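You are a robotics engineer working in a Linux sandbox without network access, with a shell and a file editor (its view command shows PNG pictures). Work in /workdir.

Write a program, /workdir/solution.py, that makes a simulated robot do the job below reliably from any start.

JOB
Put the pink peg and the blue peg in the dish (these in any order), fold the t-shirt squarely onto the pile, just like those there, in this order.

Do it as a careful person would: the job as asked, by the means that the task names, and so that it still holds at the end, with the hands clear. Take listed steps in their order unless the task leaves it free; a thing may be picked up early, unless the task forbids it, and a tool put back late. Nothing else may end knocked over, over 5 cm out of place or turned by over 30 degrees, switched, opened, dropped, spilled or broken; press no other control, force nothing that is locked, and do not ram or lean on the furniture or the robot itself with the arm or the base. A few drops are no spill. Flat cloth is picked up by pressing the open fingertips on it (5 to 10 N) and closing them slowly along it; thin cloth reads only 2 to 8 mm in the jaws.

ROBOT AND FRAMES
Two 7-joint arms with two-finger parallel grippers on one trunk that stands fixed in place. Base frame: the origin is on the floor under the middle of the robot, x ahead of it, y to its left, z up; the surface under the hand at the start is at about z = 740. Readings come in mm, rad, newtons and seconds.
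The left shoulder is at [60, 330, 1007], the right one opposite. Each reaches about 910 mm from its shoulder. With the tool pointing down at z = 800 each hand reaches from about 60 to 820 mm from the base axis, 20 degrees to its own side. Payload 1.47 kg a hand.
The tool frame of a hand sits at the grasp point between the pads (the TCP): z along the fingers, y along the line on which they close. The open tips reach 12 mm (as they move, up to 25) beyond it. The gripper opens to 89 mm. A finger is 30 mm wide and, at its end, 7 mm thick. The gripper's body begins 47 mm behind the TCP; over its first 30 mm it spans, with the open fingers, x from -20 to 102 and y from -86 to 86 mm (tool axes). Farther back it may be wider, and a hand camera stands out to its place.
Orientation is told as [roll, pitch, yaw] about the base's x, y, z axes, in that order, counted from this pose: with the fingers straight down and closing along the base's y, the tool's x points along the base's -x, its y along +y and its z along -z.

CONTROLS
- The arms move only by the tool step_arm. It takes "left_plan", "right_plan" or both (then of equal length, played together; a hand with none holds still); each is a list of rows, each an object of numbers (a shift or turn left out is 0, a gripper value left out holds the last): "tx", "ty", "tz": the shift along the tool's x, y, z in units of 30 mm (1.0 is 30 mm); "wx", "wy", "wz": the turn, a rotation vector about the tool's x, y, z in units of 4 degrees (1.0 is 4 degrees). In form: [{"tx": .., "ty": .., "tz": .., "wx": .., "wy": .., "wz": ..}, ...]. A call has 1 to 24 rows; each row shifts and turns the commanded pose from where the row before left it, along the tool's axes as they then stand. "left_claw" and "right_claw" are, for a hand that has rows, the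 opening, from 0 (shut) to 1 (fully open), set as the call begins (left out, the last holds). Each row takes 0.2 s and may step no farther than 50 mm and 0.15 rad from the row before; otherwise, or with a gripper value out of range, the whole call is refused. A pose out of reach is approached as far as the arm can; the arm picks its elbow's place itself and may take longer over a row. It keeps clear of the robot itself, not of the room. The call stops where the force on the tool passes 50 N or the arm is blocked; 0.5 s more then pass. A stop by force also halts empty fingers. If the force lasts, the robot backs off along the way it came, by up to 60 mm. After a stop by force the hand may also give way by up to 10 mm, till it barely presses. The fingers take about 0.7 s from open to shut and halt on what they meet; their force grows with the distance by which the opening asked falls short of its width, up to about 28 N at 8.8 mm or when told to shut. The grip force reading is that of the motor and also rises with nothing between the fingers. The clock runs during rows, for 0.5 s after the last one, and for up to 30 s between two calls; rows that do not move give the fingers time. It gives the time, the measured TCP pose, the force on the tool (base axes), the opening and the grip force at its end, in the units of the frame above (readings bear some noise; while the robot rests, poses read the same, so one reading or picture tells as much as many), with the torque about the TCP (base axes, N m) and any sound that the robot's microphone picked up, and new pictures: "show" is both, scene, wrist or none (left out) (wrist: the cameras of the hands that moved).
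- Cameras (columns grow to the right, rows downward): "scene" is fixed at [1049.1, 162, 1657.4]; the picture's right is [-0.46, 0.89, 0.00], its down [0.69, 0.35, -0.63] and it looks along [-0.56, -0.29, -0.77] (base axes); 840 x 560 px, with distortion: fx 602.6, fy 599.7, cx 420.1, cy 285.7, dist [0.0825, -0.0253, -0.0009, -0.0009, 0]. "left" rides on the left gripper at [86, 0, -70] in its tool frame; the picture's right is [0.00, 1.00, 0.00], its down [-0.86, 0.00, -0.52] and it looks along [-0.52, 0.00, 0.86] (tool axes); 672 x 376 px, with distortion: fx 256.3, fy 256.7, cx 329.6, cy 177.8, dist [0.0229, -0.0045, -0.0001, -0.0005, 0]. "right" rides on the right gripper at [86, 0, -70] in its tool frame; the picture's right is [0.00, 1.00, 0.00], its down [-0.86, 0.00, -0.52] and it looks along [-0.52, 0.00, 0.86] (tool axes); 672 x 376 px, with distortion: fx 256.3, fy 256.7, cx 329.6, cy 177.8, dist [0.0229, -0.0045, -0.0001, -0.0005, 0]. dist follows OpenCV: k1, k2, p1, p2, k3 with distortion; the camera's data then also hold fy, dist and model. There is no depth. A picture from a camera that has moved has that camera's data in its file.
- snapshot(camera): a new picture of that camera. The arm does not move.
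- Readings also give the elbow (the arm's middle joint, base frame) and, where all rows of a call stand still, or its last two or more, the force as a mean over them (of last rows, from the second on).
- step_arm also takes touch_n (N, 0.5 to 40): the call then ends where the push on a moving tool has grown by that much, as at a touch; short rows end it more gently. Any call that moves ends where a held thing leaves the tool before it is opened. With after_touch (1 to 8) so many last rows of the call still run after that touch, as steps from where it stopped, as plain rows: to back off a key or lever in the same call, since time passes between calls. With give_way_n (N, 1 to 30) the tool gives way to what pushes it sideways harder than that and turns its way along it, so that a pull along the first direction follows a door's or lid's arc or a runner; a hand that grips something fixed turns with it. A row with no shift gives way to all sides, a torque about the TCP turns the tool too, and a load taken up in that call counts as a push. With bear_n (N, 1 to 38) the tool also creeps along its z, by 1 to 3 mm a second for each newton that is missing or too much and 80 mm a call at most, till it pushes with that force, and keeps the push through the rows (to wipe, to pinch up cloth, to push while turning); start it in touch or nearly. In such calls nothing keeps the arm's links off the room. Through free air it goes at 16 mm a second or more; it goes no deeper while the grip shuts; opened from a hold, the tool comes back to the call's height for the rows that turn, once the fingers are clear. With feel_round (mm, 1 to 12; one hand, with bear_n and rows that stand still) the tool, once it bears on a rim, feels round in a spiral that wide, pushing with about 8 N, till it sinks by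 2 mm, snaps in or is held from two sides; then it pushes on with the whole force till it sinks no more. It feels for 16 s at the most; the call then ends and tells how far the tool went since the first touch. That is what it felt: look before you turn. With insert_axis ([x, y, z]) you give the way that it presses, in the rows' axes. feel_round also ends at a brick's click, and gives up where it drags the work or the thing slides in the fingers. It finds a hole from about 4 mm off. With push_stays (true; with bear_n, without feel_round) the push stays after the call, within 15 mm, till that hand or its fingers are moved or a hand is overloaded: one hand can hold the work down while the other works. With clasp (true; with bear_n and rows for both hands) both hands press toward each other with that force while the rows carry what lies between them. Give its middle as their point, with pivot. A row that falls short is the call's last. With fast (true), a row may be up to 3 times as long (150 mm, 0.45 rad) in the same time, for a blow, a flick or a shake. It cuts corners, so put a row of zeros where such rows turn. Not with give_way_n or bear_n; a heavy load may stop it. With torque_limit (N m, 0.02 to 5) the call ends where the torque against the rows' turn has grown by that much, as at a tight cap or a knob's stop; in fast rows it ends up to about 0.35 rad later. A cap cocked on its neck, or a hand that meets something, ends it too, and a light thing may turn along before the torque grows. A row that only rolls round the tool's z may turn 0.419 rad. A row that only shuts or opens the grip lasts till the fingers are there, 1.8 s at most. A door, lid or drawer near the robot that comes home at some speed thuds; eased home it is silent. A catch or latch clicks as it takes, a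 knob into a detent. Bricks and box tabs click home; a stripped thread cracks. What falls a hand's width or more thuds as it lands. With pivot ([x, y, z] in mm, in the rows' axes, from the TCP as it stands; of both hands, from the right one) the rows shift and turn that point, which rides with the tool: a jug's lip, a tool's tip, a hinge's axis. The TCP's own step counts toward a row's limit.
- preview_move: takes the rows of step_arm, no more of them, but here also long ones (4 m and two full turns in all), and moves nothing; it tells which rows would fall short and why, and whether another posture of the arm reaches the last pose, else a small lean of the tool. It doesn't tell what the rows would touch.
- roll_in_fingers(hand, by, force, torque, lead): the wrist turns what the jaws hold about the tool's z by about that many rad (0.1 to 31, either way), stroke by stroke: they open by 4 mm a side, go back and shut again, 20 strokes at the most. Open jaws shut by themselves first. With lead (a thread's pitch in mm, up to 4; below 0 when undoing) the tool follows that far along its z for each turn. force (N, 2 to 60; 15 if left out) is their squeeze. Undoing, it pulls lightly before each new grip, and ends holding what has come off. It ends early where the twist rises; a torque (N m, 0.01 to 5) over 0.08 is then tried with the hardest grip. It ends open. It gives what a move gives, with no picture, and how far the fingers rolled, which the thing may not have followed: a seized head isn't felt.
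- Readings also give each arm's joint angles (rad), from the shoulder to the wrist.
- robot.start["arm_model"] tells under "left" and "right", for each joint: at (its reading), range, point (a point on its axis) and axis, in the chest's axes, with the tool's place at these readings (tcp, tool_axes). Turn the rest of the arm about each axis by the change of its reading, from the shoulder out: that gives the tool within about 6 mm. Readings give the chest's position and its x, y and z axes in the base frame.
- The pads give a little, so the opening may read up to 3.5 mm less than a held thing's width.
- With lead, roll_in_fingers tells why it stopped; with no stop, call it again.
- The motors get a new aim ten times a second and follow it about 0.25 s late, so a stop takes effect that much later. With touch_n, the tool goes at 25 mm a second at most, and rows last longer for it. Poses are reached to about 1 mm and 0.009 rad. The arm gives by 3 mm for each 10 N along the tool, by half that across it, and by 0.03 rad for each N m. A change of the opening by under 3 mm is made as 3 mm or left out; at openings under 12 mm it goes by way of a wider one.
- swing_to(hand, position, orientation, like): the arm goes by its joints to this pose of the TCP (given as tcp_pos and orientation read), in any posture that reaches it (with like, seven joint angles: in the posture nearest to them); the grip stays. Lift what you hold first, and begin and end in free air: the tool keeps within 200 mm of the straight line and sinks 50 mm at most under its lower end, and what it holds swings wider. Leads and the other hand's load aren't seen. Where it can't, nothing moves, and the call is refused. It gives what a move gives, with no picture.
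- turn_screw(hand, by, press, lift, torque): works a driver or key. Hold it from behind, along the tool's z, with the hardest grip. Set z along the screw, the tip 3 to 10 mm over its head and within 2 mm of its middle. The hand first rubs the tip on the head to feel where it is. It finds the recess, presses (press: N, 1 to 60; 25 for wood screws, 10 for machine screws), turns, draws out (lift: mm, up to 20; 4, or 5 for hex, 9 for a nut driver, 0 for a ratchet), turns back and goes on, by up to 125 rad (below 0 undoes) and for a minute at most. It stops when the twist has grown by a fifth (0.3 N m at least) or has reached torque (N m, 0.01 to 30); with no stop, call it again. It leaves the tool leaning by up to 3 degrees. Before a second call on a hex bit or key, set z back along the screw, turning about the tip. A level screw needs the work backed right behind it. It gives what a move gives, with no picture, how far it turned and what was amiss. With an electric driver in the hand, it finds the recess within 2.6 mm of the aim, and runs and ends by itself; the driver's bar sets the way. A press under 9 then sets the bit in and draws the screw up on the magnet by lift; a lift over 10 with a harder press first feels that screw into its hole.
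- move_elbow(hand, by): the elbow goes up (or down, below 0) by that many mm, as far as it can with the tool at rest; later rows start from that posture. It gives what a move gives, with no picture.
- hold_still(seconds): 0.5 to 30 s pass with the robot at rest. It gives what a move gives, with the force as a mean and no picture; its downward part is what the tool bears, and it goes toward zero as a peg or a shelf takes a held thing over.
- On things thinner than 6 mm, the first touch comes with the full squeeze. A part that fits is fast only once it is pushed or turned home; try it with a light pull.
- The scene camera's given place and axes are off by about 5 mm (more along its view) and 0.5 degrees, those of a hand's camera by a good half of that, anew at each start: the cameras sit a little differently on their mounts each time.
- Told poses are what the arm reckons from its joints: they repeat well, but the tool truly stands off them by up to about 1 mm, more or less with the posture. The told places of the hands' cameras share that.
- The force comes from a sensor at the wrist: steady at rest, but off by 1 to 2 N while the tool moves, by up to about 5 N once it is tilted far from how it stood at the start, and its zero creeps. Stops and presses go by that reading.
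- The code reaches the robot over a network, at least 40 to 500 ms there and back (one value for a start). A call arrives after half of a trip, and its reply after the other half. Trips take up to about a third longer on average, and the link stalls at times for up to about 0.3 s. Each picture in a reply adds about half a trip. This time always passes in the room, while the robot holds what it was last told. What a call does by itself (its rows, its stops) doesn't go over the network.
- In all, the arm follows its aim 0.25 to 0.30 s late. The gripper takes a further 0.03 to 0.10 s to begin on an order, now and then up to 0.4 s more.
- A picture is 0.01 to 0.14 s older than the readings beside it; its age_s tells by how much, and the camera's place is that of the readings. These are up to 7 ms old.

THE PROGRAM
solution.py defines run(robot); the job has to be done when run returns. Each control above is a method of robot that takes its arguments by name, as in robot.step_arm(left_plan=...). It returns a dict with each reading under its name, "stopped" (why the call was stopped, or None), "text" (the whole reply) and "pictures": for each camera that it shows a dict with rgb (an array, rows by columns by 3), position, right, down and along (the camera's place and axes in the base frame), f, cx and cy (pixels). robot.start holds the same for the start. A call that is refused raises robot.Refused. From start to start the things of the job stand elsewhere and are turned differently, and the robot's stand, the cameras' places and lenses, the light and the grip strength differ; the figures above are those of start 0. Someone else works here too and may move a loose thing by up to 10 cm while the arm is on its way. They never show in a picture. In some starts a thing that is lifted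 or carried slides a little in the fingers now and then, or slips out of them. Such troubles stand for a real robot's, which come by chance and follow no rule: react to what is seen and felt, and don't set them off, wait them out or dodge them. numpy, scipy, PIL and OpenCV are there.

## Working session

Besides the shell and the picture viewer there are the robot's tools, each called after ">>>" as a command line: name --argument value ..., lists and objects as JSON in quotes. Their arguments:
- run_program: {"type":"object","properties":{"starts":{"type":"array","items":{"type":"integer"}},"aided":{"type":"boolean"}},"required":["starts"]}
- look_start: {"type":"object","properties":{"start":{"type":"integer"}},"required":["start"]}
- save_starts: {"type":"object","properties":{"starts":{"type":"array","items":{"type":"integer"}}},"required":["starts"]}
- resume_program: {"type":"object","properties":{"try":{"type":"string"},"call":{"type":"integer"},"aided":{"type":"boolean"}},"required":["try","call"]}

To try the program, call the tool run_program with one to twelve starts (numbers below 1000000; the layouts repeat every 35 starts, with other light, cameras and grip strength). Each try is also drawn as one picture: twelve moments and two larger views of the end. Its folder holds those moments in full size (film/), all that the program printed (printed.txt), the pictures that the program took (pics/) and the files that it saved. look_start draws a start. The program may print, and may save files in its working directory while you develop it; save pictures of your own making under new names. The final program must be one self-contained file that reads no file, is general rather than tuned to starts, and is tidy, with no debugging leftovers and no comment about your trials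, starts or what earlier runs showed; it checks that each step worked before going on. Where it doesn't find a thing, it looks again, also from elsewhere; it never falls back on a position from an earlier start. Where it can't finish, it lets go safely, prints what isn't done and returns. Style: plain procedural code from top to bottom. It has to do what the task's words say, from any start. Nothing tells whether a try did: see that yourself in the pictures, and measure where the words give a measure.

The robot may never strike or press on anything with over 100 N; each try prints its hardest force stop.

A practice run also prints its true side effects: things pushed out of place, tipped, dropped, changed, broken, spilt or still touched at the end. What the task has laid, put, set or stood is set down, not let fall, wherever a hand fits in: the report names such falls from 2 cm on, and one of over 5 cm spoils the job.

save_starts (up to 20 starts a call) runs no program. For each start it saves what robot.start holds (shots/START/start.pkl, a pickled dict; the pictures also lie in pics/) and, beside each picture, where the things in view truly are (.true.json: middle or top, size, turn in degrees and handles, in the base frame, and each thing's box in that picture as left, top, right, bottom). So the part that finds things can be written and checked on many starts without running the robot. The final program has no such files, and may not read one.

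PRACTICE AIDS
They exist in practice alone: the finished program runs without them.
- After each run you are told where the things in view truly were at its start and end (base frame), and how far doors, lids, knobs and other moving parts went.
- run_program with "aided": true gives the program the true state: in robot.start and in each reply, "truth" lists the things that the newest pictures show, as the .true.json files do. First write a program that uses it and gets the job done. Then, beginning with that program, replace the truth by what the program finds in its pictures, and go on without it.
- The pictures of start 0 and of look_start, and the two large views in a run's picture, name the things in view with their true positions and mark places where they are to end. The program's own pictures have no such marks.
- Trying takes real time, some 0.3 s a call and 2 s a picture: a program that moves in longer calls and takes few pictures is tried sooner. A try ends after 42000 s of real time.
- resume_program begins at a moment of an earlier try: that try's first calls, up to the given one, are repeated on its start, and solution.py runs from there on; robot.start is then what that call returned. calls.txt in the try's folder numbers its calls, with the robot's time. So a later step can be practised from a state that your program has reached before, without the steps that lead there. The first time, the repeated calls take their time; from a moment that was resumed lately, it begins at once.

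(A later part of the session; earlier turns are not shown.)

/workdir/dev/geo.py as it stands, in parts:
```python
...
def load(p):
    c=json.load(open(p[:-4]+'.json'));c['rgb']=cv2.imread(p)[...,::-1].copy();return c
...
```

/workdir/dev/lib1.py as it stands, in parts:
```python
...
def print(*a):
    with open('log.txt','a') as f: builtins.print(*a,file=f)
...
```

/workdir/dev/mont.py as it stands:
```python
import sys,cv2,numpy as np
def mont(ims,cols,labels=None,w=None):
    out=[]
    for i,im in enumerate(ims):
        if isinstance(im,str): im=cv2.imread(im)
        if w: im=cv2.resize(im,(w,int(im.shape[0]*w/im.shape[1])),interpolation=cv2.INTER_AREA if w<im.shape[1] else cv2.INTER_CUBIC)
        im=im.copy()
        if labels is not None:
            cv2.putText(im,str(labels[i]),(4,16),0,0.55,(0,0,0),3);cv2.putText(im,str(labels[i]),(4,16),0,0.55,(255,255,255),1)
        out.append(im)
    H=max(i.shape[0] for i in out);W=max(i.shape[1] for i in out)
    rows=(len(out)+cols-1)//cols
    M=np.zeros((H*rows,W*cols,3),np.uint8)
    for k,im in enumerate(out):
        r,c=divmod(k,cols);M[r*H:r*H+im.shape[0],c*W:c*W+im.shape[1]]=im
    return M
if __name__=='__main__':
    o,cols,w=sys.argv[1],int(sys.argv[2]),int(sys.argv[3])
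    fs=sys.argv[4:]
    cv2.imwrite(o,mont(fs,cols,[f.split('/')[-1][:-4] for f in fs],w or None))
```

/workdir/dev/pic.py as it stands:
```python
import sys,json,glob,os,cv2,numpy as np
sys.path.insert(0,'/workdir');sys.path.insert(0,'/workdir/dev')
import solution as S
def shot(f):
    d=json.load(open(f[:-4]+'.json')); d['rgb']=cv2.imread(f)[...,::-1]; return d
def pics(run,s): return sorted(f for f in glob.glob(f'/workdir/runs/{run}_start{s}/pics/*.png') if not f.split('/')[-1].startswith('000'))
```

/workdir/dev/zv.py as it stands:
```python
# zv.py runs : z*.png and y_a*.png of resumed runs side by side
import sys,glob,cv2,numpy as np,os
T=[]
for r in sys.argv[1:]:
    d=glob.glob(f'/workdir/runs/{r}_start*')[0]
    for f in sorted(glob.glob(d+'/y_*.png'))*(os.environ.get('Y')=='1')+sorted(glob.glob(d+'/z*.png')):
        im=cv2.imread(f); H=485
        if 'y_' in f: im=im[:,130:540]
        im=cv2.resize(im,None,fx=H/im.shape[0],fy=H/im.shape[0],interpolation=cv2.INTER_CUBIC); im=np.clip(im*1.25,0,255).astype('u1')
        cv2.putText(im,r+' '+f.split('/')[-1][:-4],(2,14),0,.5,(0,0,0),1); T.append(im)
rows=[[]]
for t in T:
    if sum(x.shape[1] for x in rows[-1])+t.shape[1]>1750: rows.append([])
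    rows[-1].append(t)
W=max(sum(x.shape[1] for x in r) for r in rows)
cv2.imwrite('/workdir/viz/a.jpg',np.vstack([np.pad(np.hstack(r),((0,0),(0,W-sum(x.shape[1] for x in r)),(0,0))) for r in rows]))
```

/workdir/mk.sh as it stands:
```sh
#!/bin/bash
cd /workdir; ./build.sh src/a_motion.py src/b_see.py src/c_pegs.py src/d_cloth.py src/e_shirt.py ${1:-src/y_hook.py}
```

```bash
cd /workdir && cat src/a_motion.py; cat dev/state.py dev/state2.py dev/meas.py
```

```text
"""Puts both pegs in the dish, then spreads the t-shirt, folds it and lays it on the pile.

Lengths are in mm and angles in degrees, in the base frame. A pose is the vector
[x, y, z, heading, lean_x, lean_y]: the TCP, the direction in which the hand's camera
stands out, and how far the fingers lean away from straight down.
"""
import os, time, pickle  #dev
import cv2
import numpy as np
from scipy import stats
from scipy.spatial.transform import Rotation

BOTH = ("left", "right")
OTHER = {"left": "right", "right": "left"}
OUTWARD = {"left": 1, "right": -1}
UPRIGHT = {"left": 0.0, "right": 0.0}
SHOULDER = {"left": np.array([60.0, 330.0, 1007.0]), "right": np.array([60.0, -330.0, 1007.0])}
UPPER_ARM, FOREARM, WRIST_REACH = 297.7, 351.2, 624.0
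TOOL_DOWN = np.diag([-1.0, 1.0, -1.0])
FULL_OPENING = 89.0

TABLE = 740.0
CLEAR = TABLE + 165                     # a hand passes over everything on the table at this height
NEAR_LIMIT = 265.0                      # no cloth is laid nearer to the robot
CELL, CORNER, MAP_SIZE = 2.0, np.array([150.0, -1000.0]), (450, 1100)  # the grid of the table's maps

PILE_LENGTH, PILE_WIDTH, PILE_TOP = 229.0, 189.0, TABLE + 42
BODY_HALF = 160.0                       # half the width of the spread shirt's body
INSET = 9.0                             # how far inside its tip a sleeve is pinched
CREASE, HEM_CREASE = 89.0, 70.0         # the side creases' distance from the middle line
FOLD_AT = 237.0                         # the cross fold's distance from the collar
GRIP_HALF, TOE = 46.0, 11.0             # half the hands' distance on the packet, and their lean toward each other
TOE_IN = 6.0                            # their further lean, which keeps the hanging flaps shut

PEG_GRIPS = [(35, 3), (35, 3), (26, 5), (26, 8), (35, 3)]  # opening and push; narrow ones fit beside the other peg
PACKET_GRIPS = [(44, 3.6), (52, 3.6), (52, 0.8)]           # opening, and the least thickness to be held

now = {}                                # the robot, its latest readings, and where the dish and the pegs were seen


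def note(*a):  #dev
    with open("log.txt", "a") as f: print(*[np.round(x, 1).tolist() if isinstance(x, (np.ndarray, float)) else x for x in a], file=f)  #dev
def start_no(): return int(os.getcwd().split("start")[-1].split("_")[0])  #dev
def V(): return start_no() // 35 % 2  #dev
def W(): return start_no() // 70 % 2  #dev
def true(name): return now["truth"].get(name, {})  #dev
# ---------------------------------------------------------------- geometry

def wrap(angle):
    return (angle + 180) % 360 - 180


def bearing(v):
    return float(np.degrees(np.arctan2(v[1], v[0])))


def unit(angle):
    return np.array([np.cos(np.radians(angle)), np.sin(np.radians(angle))])


def length(v):
    return float(np.linalg.norm(v))


def corner_angle(a, b, opposite):
    """A triangle's angle between its sides a and b, in rad."""
    return np.arccos((a ** 2 + b ** 2 - opposite ** 2) / (2 * a * b))


def tilt(lean):
    return Rotation.from_rotvec([lean[1], -lean[0], 0], degrees=True).as_matrix()


def tool_axes(heading, lean):
    return tilt(lean) @ Rotation.from_euler("z", heading - 180, degrees=True).as_matrix() @ TOOL_DOWN


def raised(pose, by):
    return pose + [0, 0, by, 0, 0, 0]


# ---------------------------------------------------------------- moving

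def call(name, **arguments):
    """Calls one of the robot's controls and keeps its readings. A refusal counts as a stop."""
    t0 = time.time()  #dev
    try:
        reply = getattr(now["robot"], name)(**arguments)
    except now["robot"].Refused as refusal:
        note("REFUSED", name, arguments.get("hand"), arguments.get("position"), str(refusal)[:200])  #dev
        return {"stopped": str(refusal)}
    if "left_tcp_pos" in reply:
        now["reading"] = reply
    now["n"] += 1  #dev
    for t in reply.get("truth") or []: now["truth"][t["name"]] = t  #dev
    r = now["reading"]  #dev
    note("#%d %s t=%.1f real=%.0f" % (now["n"], name[:4], r["t"], time.time() - t0), *[f"{h[0]} {np.round(pose_of(h)).astype(int).tolist()} F{r[h + '_wrist_force']} w{r[h + '_gripper_width']}" for h in SHOULDER if h + "_plan" in arguments], (reply.get("stopped") or "")[:100], "PIC" if reply.get("pictures") else "")  #dev
    return reply


def force_on(hand):
    return np.array(now["reading"][hand + "_wrist_force"], float)


def opening_of(hand):
    return now["reading"][hand + "_gripper_width"]


def pose_of(hand):
    """The measured pose, its heading unwound as the last joint stands."""
    reading = now["reading"]
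    place = np.array(reading[hand + "_tcp_pos"], float)
    axes = Rotation.from_euler("xyz", reading[hand + "_orientation"]).as_matrix() @ TOOL_DOWN
    slant = np.degrees(np.arccos(np.clip(-axes[2, 2], -1, 1)))
    lean = slant * unit(bearing(axes[:, 2]))
    heading = bearing((tilt(lean).T @ axes)[:, 0])
    wound = bearing(place - SHOULDER[hand]) + OUTWARD[hand] * np.degrees(reading[hand + "_joint angles"][6])
    return np.array([*place, wound + wrap(heading - wound), *lean])


def make_pose(hand, place, heading, lean):
    """A pose with that heading, or the nearest one that doesn't wind the last joint past its stop."""
    arm = bearing(np.asarray(place) - SHOULDER[hand])
    return np.array([*place, np.clip(heading, arm - 170, arm + 170), *lean], float)


def wrist_of(hand, pose):
    """The wrist's distance out from the shoulder and its height over it."""
    fingers = tilt(pose[4:]) @ [0, 0, -1]
    flange = pose[:3] - 247 * fingers - SHOULDER[hand]
    aside = flange - (flange @ fingers) * fingers
    wrist = flange - 76 * aside / length(aside)
    return length(wrist[:2]), wrist[2]


def overreach(hand, pose):
    """How far the wrist would be beyond the arm's reach (below 0: within it)."""
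    return np.hypot(*wrist_of(hand, pose)) - WRIST_REACH


def cramp(hand, pose):
    """How much too close the wrist would come to the shoulder's axis (below 0: far enough)."""
    out, up = wrist_of(hand, pose)
    return 165 + 0.3 * max(0.0, up) - out


def higher(hand, pose, by):
    """The pose raised, and leaning farther out where the arm would not reach it otherwise."""
    pose = raised(pose, by)
    while overreach(hand, pose) > 5 and length(pose[4:]) < 75:
        pose[4:] += 2 * unit(bearing(pose[:3] - SHOULDER[hand]))
    return pose


def plain_posture(hand, pose):
    """Joint angles for the pose with the elbow straight above the arm's line."""
    out, up = wrist_of(hand, pose)
    span = min(np.hypot(out, up), UPPER_ARM + FOREARM - 1)
    arm = bearing(pose[:3] - SHOULDER[hand])
    shoulder = np.arctan2(out, up) - 0.177 - corner_angle(UPPER_ARM, span, FOREARM)
    elbow = 3.542 - corner_angle(UPPER_ARM, FOREARM, span)
    wrist = np.pi - shoulder - elbow - np.radians(pose[4:] @ unit(arm))
    side = OUTWARD[hand]
    return [float(q) for q in (-side * np.radians(arm), shoulder, 0, elbow, 0, wrist, side * np.radians(pose[3] - arm))]


def tip_reach(opening):
    """How far the fingertips stand out beyond the TCP."""
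    return float(np.interp(opening, [0, 18, 31, 45, 67, 89], [24.2, 25.1, 24.9, 23.6, 19.5, 12]))


def tips_at(hand, xy, z, heading, opening=0.0, level=False, toe=0.0):
    """The most upright pose with the fingertips at xy, z.

    `level` keeps both tips equally high; `toe` leans the fingers away from the camera's side.
    """
    away = bearing(np.asarray(xy) - SHOULDER[hand][:2])
    if level:
        away = heading if abs(wrap(heading - away)) < 90 else heading + 180

    def leaning(slant):
        lean = slant * unit(away) - toe * unit(heading)
        place = np.array([*xy, z]) - tool_axes(heading, lean)[:, 2] * tip_reach(opening)
        return make_pose(hand, place + [0, 0, 10 * np.sin(np.radians(length(lean)))], heading, lean)

    if cramp(hand, leaning(0)) > 0:
        fault, slants = cramp, np.arange(0, -36, -2.5)
    else:
        fault, slants = overreach, np.arange(0, 56 if z < TABLE + 150 else 76, 2.5)
    return min(map(leaning, slants), key=lambda pose: max(0.0, fault(hand, pose)))


def jaw_heading(hand, xy, closing, near=None):
    """Of the two headings that close the jaws along `closing`, the one nearer to `near` or to the arm's line."""
    if near is None:
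        near = bearing(np.asarray(xy) - SHOULDER[hand][:2])
    return near + wrap(2 * (closing + 90 - near)) / 2


def move(paths, step=45.0, opening=None, **options):
    """Takes the hands through their poses together, in rows of at most `step`. True if they arrive."""
    paths = {hand: np.atleast_2d(path) for hand, path in paths.items()}
    stations = {hand: [pose_of(hand)] for hand in paths}
    for hand in paths:
        if force_on(hand)[2] > 2.5:
            stations[hand][0][2] -= 0.3 * force_on(hand)[2]  # rows begin at the aim, which lies below a pressing hand
    for goals in zip(*paths.values()):
        legs = [goal - stations[hand][-1] for hand, goal in zip(paths, goals)]
        count = max(max(length(leg[:3]) / step, (abs(leg[3]) + length(leg[4:])) / 7.8) for leg in legs)
        count = max(1, int(np.ceil(count)))
        for hand, leg in zip(paths, legs):
            begin = stations[hand][-1]
            stations[hand] += [begin + leg * k / count for k in range(1, count + 1)]
    rows = {hand: [] for hand in paths}
    for hand, poses in stations.items():
        for a, b in zip(poses, poses[1:]):
            axes = tool_axes(a[3], a[4:])
            turn = Rotation.from_matrix(axes.T @ tool_axes(b[3], b[4:])).as_rotvec(degrees=True)
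            values = [*(axes.T @ (b[:3] - a[:3]) / 30), *(turn / 4)]
            rows[hand].append(dict(zip(("tx", "ty", "tz", "wx", "wy", "wz"), map(float, values))))
    if opening is not None:
        options.update({hand + "_claw": min(1.0, opening / FULL_OPENING) for hand in paths})
    for first in range(0, len(rows[hand]), 24):
        reply = call("step_arm", **{hand + "_plan": rows[hand][first:first + 24] for hand in paths}, **options)
        if reply["stopped"]:
            return False
    for h in paths:  #dev
        if length(pose_of(h)[:3] - paths[h][-1][:3]) > 8: note("   SHORT", h, paths[h][-1], pose_of(h), now["reading"][h + "_joint angles"])  #dev
    return all(length(pose_of(hand)[:3] - paths[hand][-1][:3]) < 15 for hand in paths)


def set_jaws(hands, opening):
    call("step_arm", **{hand + "_plan": [{"tx": 0.0}] for hand in hands},
         **{hand + "_claw": opening / FULL_OPENING for hand in hands})


def lift(hands, by):
    move({hand: higher(hand, pose_of(hand), by) for hand in hands})


def feel_down(hand, lowest, force=3.0):
    """Lowers the hand till it touches, at most to the pose `lowest`."""
    move({hand: lowest}, step=5, touch_n=force)


def swing(hand, goal):
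    """Takes an empty hand clear of the table and on to the pose, the arm ending in its plain posture.

    A hand that is hemmed in first draws back in a straight line toward its own side.
    """
    if length(pose_of(hand) - goal) < 8:
        return True
    if pose_of(hand)[2] < CLEAR - 30:
        lift([hand], CLEAR - pose_of(hand)[2])
    orientation = Rotation.from_matrix(tool_axes(goal[3], goal[4:]) @ TOOL_DOWN).as_euler("xyz")
    for _ in range(4):
        if pose_of(hand)[2] >= CLEAR - 30 and not call(
                "swing_to", hand=hand, position=goal[:3].tolist(), orientation=orientation.tolist(),
                like=plain_posture(hand, goal))["stopped"]:
            return length(pose_of(hand)[:3] - goal[:3]) < 15
        back = np.array([450, 250 * OUTWARD[hand], CLEAR + 150]) - pose_of(hand)[:3]
        move({hand: pose_of(hand) + [*(back * min(1, 100 / length(back))), 0, 0, 0]})
    return False


def approach(hand, pose):
    """Brings an empty hand to stand above the pose."""
    return swing(hand, higher(hand, pose, max(0.0, CLEAR - pose[2])))


def park(hand):
    """Takes a hand out to its own side, away from the other hand and its camera's view."""
    side = OUTWARD[hand]
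    swing(hand, make_pose(hand, [400, 680 * side, 1020], 45 * side, [0, 0]))


# state.py run starts : saves the arguments of the first lay_on_pile and names the call to resume from
import sys,pickle;sys.path.insert(0,'/workdir/dev')
from rep2 import *
class Stop(Exception): pass
for s in map(int,sys.argv[2:]):
    def grab(*a):
        pickle.dump(a,open(f'/workdir/dev/state_{s}.pkl','wb')); raise Stop
    S.lay_on_pile=grab
    try: replay(sys.argv[1],s)
    except Stop: pass
    P=pics(sys.argv[1],s); k=[i for i,f in enumerate(P) if np.allclose(shot(f)['position'],S.now['shot']['position']) and (shot(f)['rgb']==S.now['shot']['rgb']).all()][0]
    snaps=[l.split()[0] for l in open(f'/workdir/runs/{sys.argv[1]}_start{s}/calls.txt') if 'snapshot' in l]
    a=pickle.load(open(f'/workdir/dev/state_{s}.pkl','rb'))
    print(s,P[k].split('/')[-1],len(P),len(snaps),'call',snaps[k],a[0],a[2])
# state2.py run n starts : saves the arguments of the n-th fold_in and names the call to resume from
import sys,pickle;sys.path.insert(0,'/workdir/dev')
from rep2 import *
class Stop(Exception): pass
orig=S.fold_in; n=int(sys.argv[2])
for s in map(int,sys.argv[3:]):
    k=[0]
    def grab(*a):
        k[0]+=1
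        if k[0]<n: return orig(*a)
        loc=inspect.stack()[1].frame.f_locals
        pickle.dump((a,loc['outline'],loc['things'],loc['collar'],loc['hem'],S.now['mat']),open(f'/workdir/dev/side_{s}.pkl','wb')); print(a,loc['collar'],loc['hem']); raise Stop
    S.fold_in=grab
    try: replay(sys.argv[1],s)
    except Stop: pass
    P=pics(sys.argv[1],s); j=[i for i,f in enumerate(P) if np.allclose(shot(f)['position'],S.now['shot']['position']) and (shot(f)['rgb']==S.now['shot']['rgb']).all()][0]
    snaps=[l for l in open(f'/workdir/runs/{sys.argv[1]}_start{s}/calls.txt') if 'snapshot' in l]
    print(s,P[j].split('/')[-1],len(P),len(snaps),'call',snaps[j])
# meas.py run start:x:y:yaw ... : the last top view of the packet, in the true pile's frame
import sys,re;sys.path.insert(0,'/workdir/dev')
from pic import *
def tints(sh):
    S.call=lambda *a,**k:{"pictures":{"c":sh}}
    return S.picture("c")
run=sys.argv[1]; tiles=[]
for a in sys.argv[2:]:
    s,x,y,yaw=map(int,a.split(':')); fr=(np.array([x,y],float),yaw+90)
    c=tints(shot(pics(run,s)[-1])); o=S.see_shirt(c,S.PILE_TOP+10)['outline']; pts=S.seen_from(fr,o)
    lo,hi=pts.min(0),pts.max(0); b=S.worst_bulge(fr,o)
    st=np.arange(-95,86,20)
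    print(s,'side',int(np.sign(b[1][1])),'near %d far %d right %d left %d  size %dx%d  worst edge %d bulge %d'%(lo[0],hi[0],lo[1],hi[1],*(hi-lo),np.abs(np.array([-lo,hi])-[114.5,94.5]).max(),b[0]),'L',S.side_edge(fr,o,1,st).astype(int),'R',S.side_edge(fr,o,-1,st).astype(int))
    k=1.3; al,ac=np.meshgrid(np.arange(145,-145,-1/k),np.arange(135,-135,-1/k),indexing='ij')
    Pp=np.dstack([fr[0][0]+al*np.cos(np.radians(fr[1]))-ac*np.sin(np.radians(fr[1])),fr[0][1]+al*np.sin(np.radians(fr[1]))+ac*np.cos(np.radians(fr[1])),al*0+792])-c['position']
    u,v,dd=(Pp@np.array(c[x]) for x in ('right','down','along')); u/=dd; v/=dd; r2=u*u+v*v; k1,k2=c['dist'][:2]; rad=1+r2*(k1+r2*k2)
    im=cv2.remap(np.ascontiguousarray(c['rgb']),(c['cx']+c['f']*u*rad).astype('f4'),(c['cy']+c['fy']*v*rad).astype('f4'),cv2.INTER_CUBIC)
    for g,col in((0,(0,255,255)),(25,(0,0,255))):
        cv2.rectangle(im,(int((135-94.5-g)*k),int((145-114.5-g)*k)),(int((135+94.5+g)*k),int((145+114.5+g)*k)),col,1)
    cv2.putText(im,str(s),(2,12),0,0.45,(0,0,0),1); tiles.append(im[...,::-1])
while len(tiles)%4: tiles.append(tiles[0]*0)
cv2.imwrite('/workdir/viz/a.jpg',np.vstack([np.hstack(tiles[i:i+4]) for i in range(0,len(tiles),4)]))
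```

```bash
cd /workdir && ./mk.sh src/z_side.py && cat > queue.txt <<'E'
route="[(g[0]+6,g[1]+5,45),(g[0]+20,85,100),(hem-12,45,75),(hem-14,to[1],11)]"
x=0
E
python - <<'E'
import pickle
for s in (1419,1423,1433):
    a,o,t,c,h,m=pickle.load(open(f'/workdir/dev/side_{s}.pkl','rb')); print(s,a,c,h)
E
```

```text
built
1419 ((array([ 494.23629548, -172.4011637 ]), np.float64(9.784284113117215)), -1, array([193.56069769, 119.81266879]), (np.float64(197.56069768711592), np.float64(32.18733120561086)), 24, 11) -216.32116163534764 215.56069768711592
1423 ((array([551.13586683,  -8.1647632 ]), np.float64(15.993112034605542)), -1, array([195.75674187, 138.31680954]), (np.float64(195.75674187173908), 17.0), 24, 11) -214.55096472948804 213.75674187173908
1433 ((array([495.07502345,  81.56015708]), np.float64(15.969820228816262)), -1, array([175.64512945, 127.98093538]), (np.float64(195.64512944922294), 17.0), 24, 11) -213.84421150545856 213.64512944922294
```

>>> resume_program --try "061_start1419" --call 113

```text
start 1419: the program ran to its end; ended at 238 s after 11 calls; force stops 0; side effects: none; picture: runs/066_start1419/film.png
truly, at the start (base frame, mm): pink peg middle [332.0, 116.0, 754.0], turned -17.0 degrees; line dish top [557.0, 101.0, 744.0], turned -79.0 degrees; blue peg middle [353.0, 183.0, 754.0], turned -17.0 degrees; red t-shirt middle [711.0, -599.0, 772.0], its own corners (two of the hem, then the upper outer ends) [[634.0, -584.0, 741.0], [706.0, -594.0, 741.0], [735.0, -707.0, 741.0], [677.0, -511.0, 741.0]], the middle of its top edge [787.0, -642.0, 745.0], 21% lying open; dish middle [557.0, 101.0, 760.0], turned -79.0 degrees; wooden mat middle [343.0, 149.0, 743.0], turned -17.0 degrees; folded yellow t-shirt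 middle [411.0, -578.0, 771.0], turned -71.0 degrees; folded blue t-shirt middle [420.0, -568.0, 750.0], turned -74.0 degrees
truly, at the end (base frame, mm): pink peg middle [540.0, 97.0, 752.0], turned -79.0 degrees; line dish top [557.0, 101.0, 744.0], turned -79.0 degrees; blue peg middle [569.0, 103.0, 752.0], turned -79.0 degrees; red t-shirt middle [490.0, -153.0, 746.0], its own corners (two of the hem, then the upper outer ends) [[685.0, 23.0, 742.0], [688.0, -149.0, 753.0], [423.0, -251.0, 764.0], [383.0, -11.0, 752.0]], the middle of its top edge [302.0, -218.0, 742.0], 74% lying open
```

>>> resume_program --try "061_start1419" --call 113

```text
start 1419: the program ran to its end; ended at 239 s after 11 calls; force stops 0; side effects: none; picture: runs/067_start1419/film.png
truly, at the start (base frame, mm): pink peg middle [332.0, 116.0, 754.0], turned -17.0 degrees; line dish top [557.0, 101.0, 744.0], turned -79.0 degrees; blue peg middle [353.0, 183.0, 754.0], turned -17.0 degrees; red t-shirt middle [711.0, -599.0, 772.0], its own corners (two of the hem, then the upper outer ends) [[634.0, -584.0, 741.0], [706.0, -594.0, 741.0], [735.0, -707.0, 741.0], [677.0, -511.0, 741.0]], the middle of its top edge [787.0, -642.0, 745.0], 21% lying open; dish middle [557.0, 101.0, 760.0], turned -79.0 degrees; wooden mat middle [343.0, 149.0, 743.0], turned -17.0 degrees; folded yellow t-shirt middle [411.0, -578.0, 771.0], turned -71.0 degrees; folded blue t-shirt middle [420.0, -568.0, 750.0], turned -74.0 degrees
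truly, at the end (base frame, mm): pink peg middle [540.0, 97.0, 752.0], turned -79.0 degrees; line dish top [557.0, 101.0, 744.0], turned -79.0 degrees; blue peg middle [569.0, 103.0, 752.0], turned -79.0 degrees; red t-shirt middle [477.0, -150.0, 747.0], its own corners (two of the hem, then the upper outer ends) [[681.0, 16.0, 743.0], [696.0, -184.0, 752.0], [405.0, -242.0, 764.0], [376.0, -12.0, 752.0]], the middle of its top edge [289.0, -211.0, 742.0], 72% lying open
```

```bash
cd /workdir && rm -f viz/a.jpg && python dev/zv.py 066 067 062 063
```

```text
(no output)
```

View /workdir/viz/a.jpg

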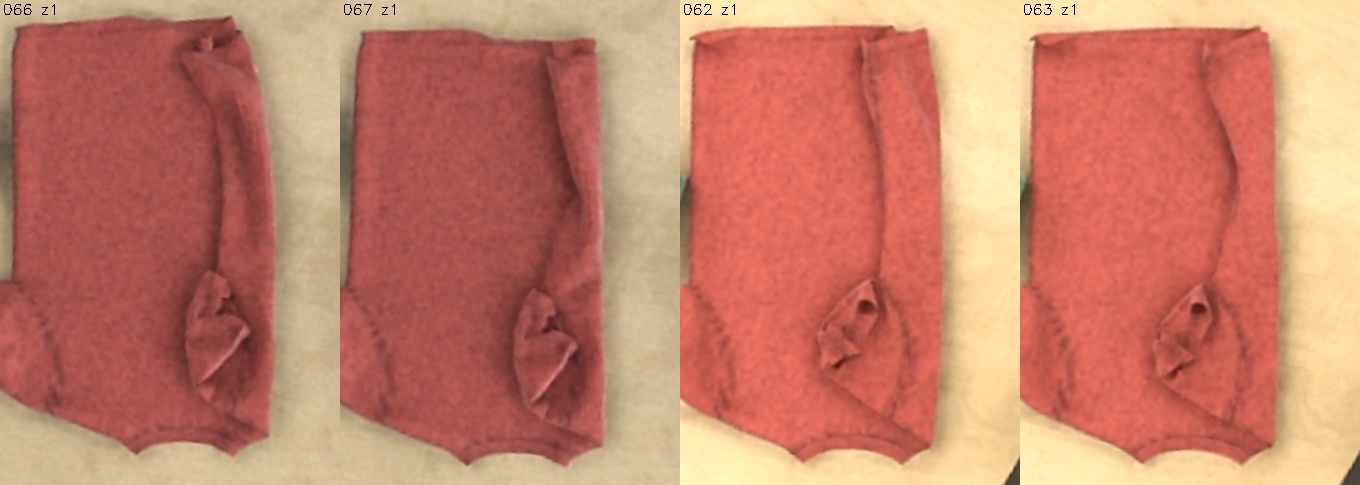

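```bash
cd /workdir; cat dev/sidev.py dev/stages.py
```

```text
import sys,glob;sys.path.insert(0,'/workdir/dev')
from mont import *
run=sys.argv[1]; ims=[];lab=[]
for s in sys.argv[2:]:
    im=cv2.imread(sorted(glob.glob(f'/workdir/runs/{run}_start{s}/film/*.png'))[-1]); I=im.astype(int)
    m=((I[...,2]-I[...,1]>55)&(I[...,2]-I[...,0]>55)&(I[...,0]-I[...,1]>-15)).astype('u1')
    m[:im.shape[0]//6]=0
    n,l,st,ce=cv2.connectedComponentsWithStats(cv2.morphologyEx(m,cv2.MORPH_CLOSE,np.ones((5,5)))); k=1+st[1:,4].argmax(); cx,cy=map(int,ce[k])
    r=im.shape[1]//11
    im=cv2.copyMakeBorder(im,r,r,r,r,0)[cy:cy+2*r,cx:cx+2*r]
    ims.append(cv2.resize(im,(400,400),interpolation=cv2.INTER_CUBIC));lab.append(s)
cv2.imwrite('/workdir/viz/a.jpg',mont(ims,4,lab,400))
# stages.py run n starts : the last n hand pictures that show the whole shirt, as top views
import sys;sys.path.insert(0,'/workdir/dev')
from pic import *
def tints(sh):
    S.call=lambda *a,**k:{"pictures":{"c":sh}}
    return S.picture("c")
run,n=sys.argv[1],int(sys.argv[2]); rows=[]
for s in sys.argv[3:]:
    tiles=[]; P=pics(run,s)
    for f in P[::-1]:
        c=tints(shot(f)); p=S.see_shirt(c,755)
        if p is None or c['position'][2]<1100: continue
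        if np.hypot(*(p['middle']-np.array(c['position'][:2])))>220: continue
        m=p['middle']; k=.66
        al,ac=np.meshgrid(np.arange(240,-240,-1/k),np.arange(150,-150,-1/k),indexing='ij')
        Pp=np.dstack([m[0]+al,m[1]+ac,al*0+755])-c['position']
        u,v,dd=(Pp@np.array(c[x]) for x in ('right','down','along')); u/=dd; v/=dd; r2=u*u+v*v; k1,k2=c['dist'][:2]; rad=1+r2*(k1+r2*k2)
        im=cv2.remap(np.ascontiguousarray(c['rgb']),(c['cx']+c['f']*u*rad).astype('f4'),(c['cy']+c['fy']*v*rad).astype('f4'),cv2.INTER_CUBIC)
        cv2.putText(im,f"{s} {f.split('/')[-1][:3]}",(2,12),0,0.45,(0,0,0),1); tiles.append(im[...,::-1])
        if len(tiles)==n: break
    rows.append(np.hstack(tiles[::-1]))
cv2.imwrite('/workdir/viz/a.jpg',np.vstack(rows))
```

```bash
cd /workdir && cat /tmp/v2.py 2>/dev/null | head -60; cat dev/ds.py; cat > queue.txt <<'E'
route="[(g[0]+s*(to[0]-g[0]),g[1]+s*(to[1]-g[1]),11+92*h) for s,h in ((0.1,0.4),(0.4,0.95),(0.6,0.95),(0.88,0.42),(1,0))]"
route="[(g[0]+s*(to[0]-g[0]),g[1]+s*(17-g[1]),11+92*h) for s,h in ((0.1,0.4),(0.4,0.95),(0.6,0.95),(0.88,0.42),(1,0))]"
route="[(g[0]+s*(to[0]-g[0]),g[1]+s*(to[1]-g[1]),11+92*h) for s,h in ((0.1,0.4),(0.4,0.95),(0.6,0.95),(0.88,0.42),(1,0))]"
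E
```

```text
import sys,pickle;sys.path.insert(0,'/workdir/dev')
from pic import *
from scipy.ndimage import gaussian_filter
D=pickle.load(open('/tmp/ds.pkl','rb')); rows=[]
def trace(im):
    # im: rows along 250..-235, columns across 125..-125; side on the right
    g=np.log(im[...,2].astype('f4')+5)
    s=gaussian_filter(g,(4,1.5)); 
    score=np.roll(s,-6,1)*0.7+np.roll(s,7,1)*0.3-s      # dark line with the bright panel just outside it
    r0,r1=45,270; c0,c1=125-5,125+72
    sc=score[r0:r1:5,c0:c1]; acc=sc.copy(); back=np.zeros(sc.shape,int); n=sc.shape[1]; ix=np.arange(n)
    for i in range(1,len(sc)):
        m=acc[i-1][None]-0.004*(ix[:,None]-ix[None])**2; back[i]=m.argmax(1); acc[i]+=m.max(1)
    p=[acc[-1].argmax()]
    for i in range(len(sc)-1,0,-1): p.append(back[i][p[-1]])
    return 250-np.arange(r0,r1,5),np.array(p[::-1])+c0-125+3
for s,d in D.items():
    for k,side in enumerate((1,-1)):
        im=(d['im0'][:,::-1] if side>0 else d['im0']).copy(); al,e=trace(im)
        rows.append((d['bulge'][k],s,side,np.interp([-15,0,30,60,100,150,200],al[::-1],e[::-1]),im,al,e))
rows.sort(key=lambda r:-r[0])
X=np.array([r[3] for r in rows]); y=np.array([r[0] for r in rows])
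print(np.round([np.corrcoef(X[:,i],y)[0,1] for i in range(X.shape[1])],2)); print(X[:21].mean(0).round(),X[21:].mean(0).round(),X.std(0).round(),sep='\n')
for i,n in ((1,'0'),(3,'60'),(4,'100'),(5,'150')):
    for lo,hi in ((-9,18),(18,24),(24,30),(30,38),(38,99)):
        m=(X[:,i]>=lo)&(X[:,i]<hi); print(n,lo,hi,m.sum(),'mean %.1f'%y[m].mean(),'>=15: %d'%(y[m]>=15).sum())
pickle.dump([(r[:4]) for r in rows],open('/tmp/edges.pkl','wb'))
def tile(r):
    im=r[4].astype('f4'); im=np.clip(im*(176/np.median(im[100:300,90:160,2])),0,255).astype('u1')
    for a,e in zip(r[5][::3],r[6][::3]): cv2.circle(im,(int(125+e),int(250-a)),1,(255,255,255),-1)
    im=im[20:330,105:240].copy(); cv2.putText(im,'%s %s %.0f'%(r[1],'LR'[r[2]<0],r[0]),(2,10),0,.45,(0,0,0),1); return cv2.resize(im,None,fx=.72,fy=.72,interpolation=cv2.INTER_AREA)
T=[tile(r) for r in rows]; T+=[T[0]*0]*(-len(T)%20)
cv2.imwrite('/workdir/viz/a.jpg',np.vstack([np.hstack(T[i:i+20]) for i in range(0,len(T),20)]))
# ds.py runs : dataset of strip, packet and first landing for each try
import sys,pickle;sys.path.insert(0,'/workdir/dev')
from halfstat import *
os.chdir('/tmp')
def landing(run,s):
    pile=None
    for f in pics(run,s)[15:]:
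        c=S.with_tints(shot(f))
        if c['position'][2]<1100 or 'scene' in f: continue
        q=S.see_pile(c)
        if q is not None and np.hypot(*(q['middle']-np.array(c['position'][:2])))<150 and c['position'][2]<1270: pile=q['middle'],S.wrap(2*q['axis'])/2
        p=S.see_shirt(c,S.PILE_TOP+10)
        if pile and p and S.length(p['middle']-pile[0])<60: return c,p,pile
def bulges(frame,outline):
    points,out=S.seen_from(frame,outline),[]
    for side in (1,-1):
        al=points[side*points[:,1]>30,0]; st=np.linspace(al.min()+15,al.max()-26,40)
        e=S.side_edge(frame,outline,side,st); out.append((e-np.linspace(np.median(e[:5]),e[-1],40)).max())
    return out
if __name__=='__main__':
  D=pickle.load(open('/tmp/ds.pkl','rb')) if os.path.exists('/tmp/ds.pkl') else {}
  for run in sys.argv[1:]:
    for d in sorted(glob.glob(f'/workdir/runs/{run}_start*')):
        s=d.split('start')[-1]; r=pair(run,s); l=landing(run,s)
        if not r or not l: continue
        (c0,p0),(c1,p1)=r
        fr=S.centred((p0['middle'],S.wrap(2*p0['axis'])/2),p0['outline'],-170,20); collar,hem=S.ends_of(fr,p0['outline'])
        fr=S.place_in(fr,collar+220,0),fr[1]; hem-=collar+220
        D[s]=dict(run=run,fr=fr,hem=hem,strip=p0['outline'],packet=p1['outline'],land=l[1]['outline'],pile=l[2],bulge=bulges(l[2],l[1]['outline']),
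                  im0=rect(c0,fr,z=748,a=(250,-235),w=125),im1=rect(c1,fr,a=(60,-250),w=125),im2=rect(l[0],l[2],z=792,a=(140,-140),w=125))
  pickle.dump(D,open('/tmp/ds.pkl','wb')); print(len(D))
```

>>> resume_program --try "061_start1419" --call 113

```text
start 1419: the program ran to its end; ended at 237 s after 11 calls; force stops 0; side effects: none; picture: runs/068_start1419/film.png
truly, at the start (base frame, mm): pink peg middle [332.0, 116.0, 754.0], turned -17.0 degrees; line dish top [557.0, 101.0, 744.0], turned -79.0 degrees; blue peg middle [353.0, 183.0, 754.0], turned -17.0 degrees; red t-shirt middle [711.0, -599.0, 772.0], its own corners (two of the hem, then the upper outer ends) [[634.0, -584.0, 741.0], [706.0, -594.0, 741.0], [735.0, -707.0, 741.0], [677.0, -511.0, 741.0]], the middle of its top edge [787.0, -642.0, 745.0], 21% lying open; dish middle [557.0, 101.0, 760.0], turned -79.0 degrees; wooden mat middle [343.0, 149.0, 743.0], turned -17.0 degrees; folded yellow t-shirt middle [411.0, -578.0, 771.0], turned -71.0 degrees; folded blue t-shirt middle [420.0, -568.0, 750.0], turned -74.0 degrees
truly, at the end (base frame, mm): pink peg middle [540.0, 97.0, 752.0], turned -79.0 degrees; line dish top [557.0, 101.0, 744.0], turned -79.0 degrees; blue peg middle [569.0, 103.0, 752.0], turned -79.0 degrees; red t-shirt middle [478.0, -148.0, 746.0], its own corners (two of the hem, then the upper outer ends) [[678.0, 22.0, 742.0], [691.0, -159.0, 756.0], [407.0, -243.0, 764.0], [375.0, -12.0, 752.0]], the middle of its top edge [289.0, -211.0, 742.0], 73% lying open
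```

>>> resume_program --try "061_start1419" --call 113

```text
start 1419: the program ran to its end; ended at 238 s after 11 calls; force stops 0; side effects: none; picture: runs/069_start1419/film.png
truly, at the start (base frame, mm): pink peg middle [332.0, 116.0, 754.0], turned -17.0 degrees; line dish top [557.0, 101.0, 744.0], turned -79.0 degrees; blue peg middle [353.0, 183.0, 754.0], turned -17.0 degrees; red t-shirt middle [711.0, -599.0, 772.0], its own corners (two of the hem, then the upper outer ends) [[634.0, -584.0, 741.0], [706.0, -594.0, 741.0], [735.0, -707.0, 741.0], [677.0, -511.0, 741.0]], the middle of its top edge [787.0, -642.0, 745.0], 21% lying open; dish middle [557.0, 101.0, 760.0], turned -79.0 degrees; wooden mat middle [343.0, 149.0, 743.0], turned -17.0 degrees; folded yellow t-shirt middle [411.0, -578.0, 771.0], turned -71.0 degrees; folded blue t-shirt middle [420.0, -568.0, 750.0], turned -74.0 degrees
truly, at the end (base frame, mm): pink peg middle [540.0, 97.0, 752.0], turned -79.0 degrees; line dish top [557.0, 101.0, 744.0], turned -79.0 degrees; blue peg middle [569.0, 103.0, 752.0], turned -79.0 degrees; red t-shirt middle [478.0, -147.0, 746.0], its own corners (two of the hem, then the upper outer ends) [[677.0, 23.0, 742.0], [690.0, -147.0, 755.0], [406.0, -243.0, 764.0], [375.0, -12.0, 753.0]], the middle of its top edge [289.0, -211.0, 742.0], 73% lying open
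```

>>> resume_program --try "061_start1433" --call 114

```text
start 1433: the program ran to its end; ended at 200 s after 11 calls; force stops 0; side effects: none; picture: runs/070_start1433/film.png
truly, at the start (base frame, mm): pink peg middle [279.0, 323.0, 754.0], turned -116.0 degrees; line dish top [490.0, 335.0, 744.0], turned -95.0 degrees; blue peg middle [342.0, 293.0, 754.0], turned -116.0 degrees; red t-shirt middle [730.0, -404.0, 772.0], its own corners (two of the hem, then the upper outer ends) [[654.0, -425.0, 741.0], [723.0, -402.0, 741.0], [799.0, -490.0, 741.0], [660.0, -340.0, 741.0]], the middle of its top edge [817.0, -408.0, 745.0], 20% lying open; folded yellow t-shirt middle [375.0, -276.0, 771.0], turned -110.0 degrees; folded blue t-shirt middle [384.0, -272.0, 750.0], turned -113.0 degrees; wooden mat middle [311.0, 308.0, 743.0], turned -116.0 degrees; dish middle [490.0, 335.0, 760.0], turned -95.0 degrees
truly, at the end (base frame, mm): pink peg middle [468.0, 338.0, 752.0], turned -96.0 degrees; line dish top [487.0, 335.0, 744.0], turned -95.0 degrees; blue peg middle [498.0, 335.0, 752.0], turned -97.0 degrees; red t-shirt middle [484.0, 105.0, 746.0], its own corners (two of the hem, then the upper outer ends) [[653.0, 290.0, 753.0], [693.0, 115.0, 757.0], [393.0, 69.0, 752.0], [369.0, 227.0, 754.0]], the middle of its top edge [302.0, 21.0, 742.0], 72% lying open
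```

```bash
cd /workdir && rm -f viz/a.jpg && python dev/zv.py 067 066 068 069 063 062 070
```

```text
(no output)
```

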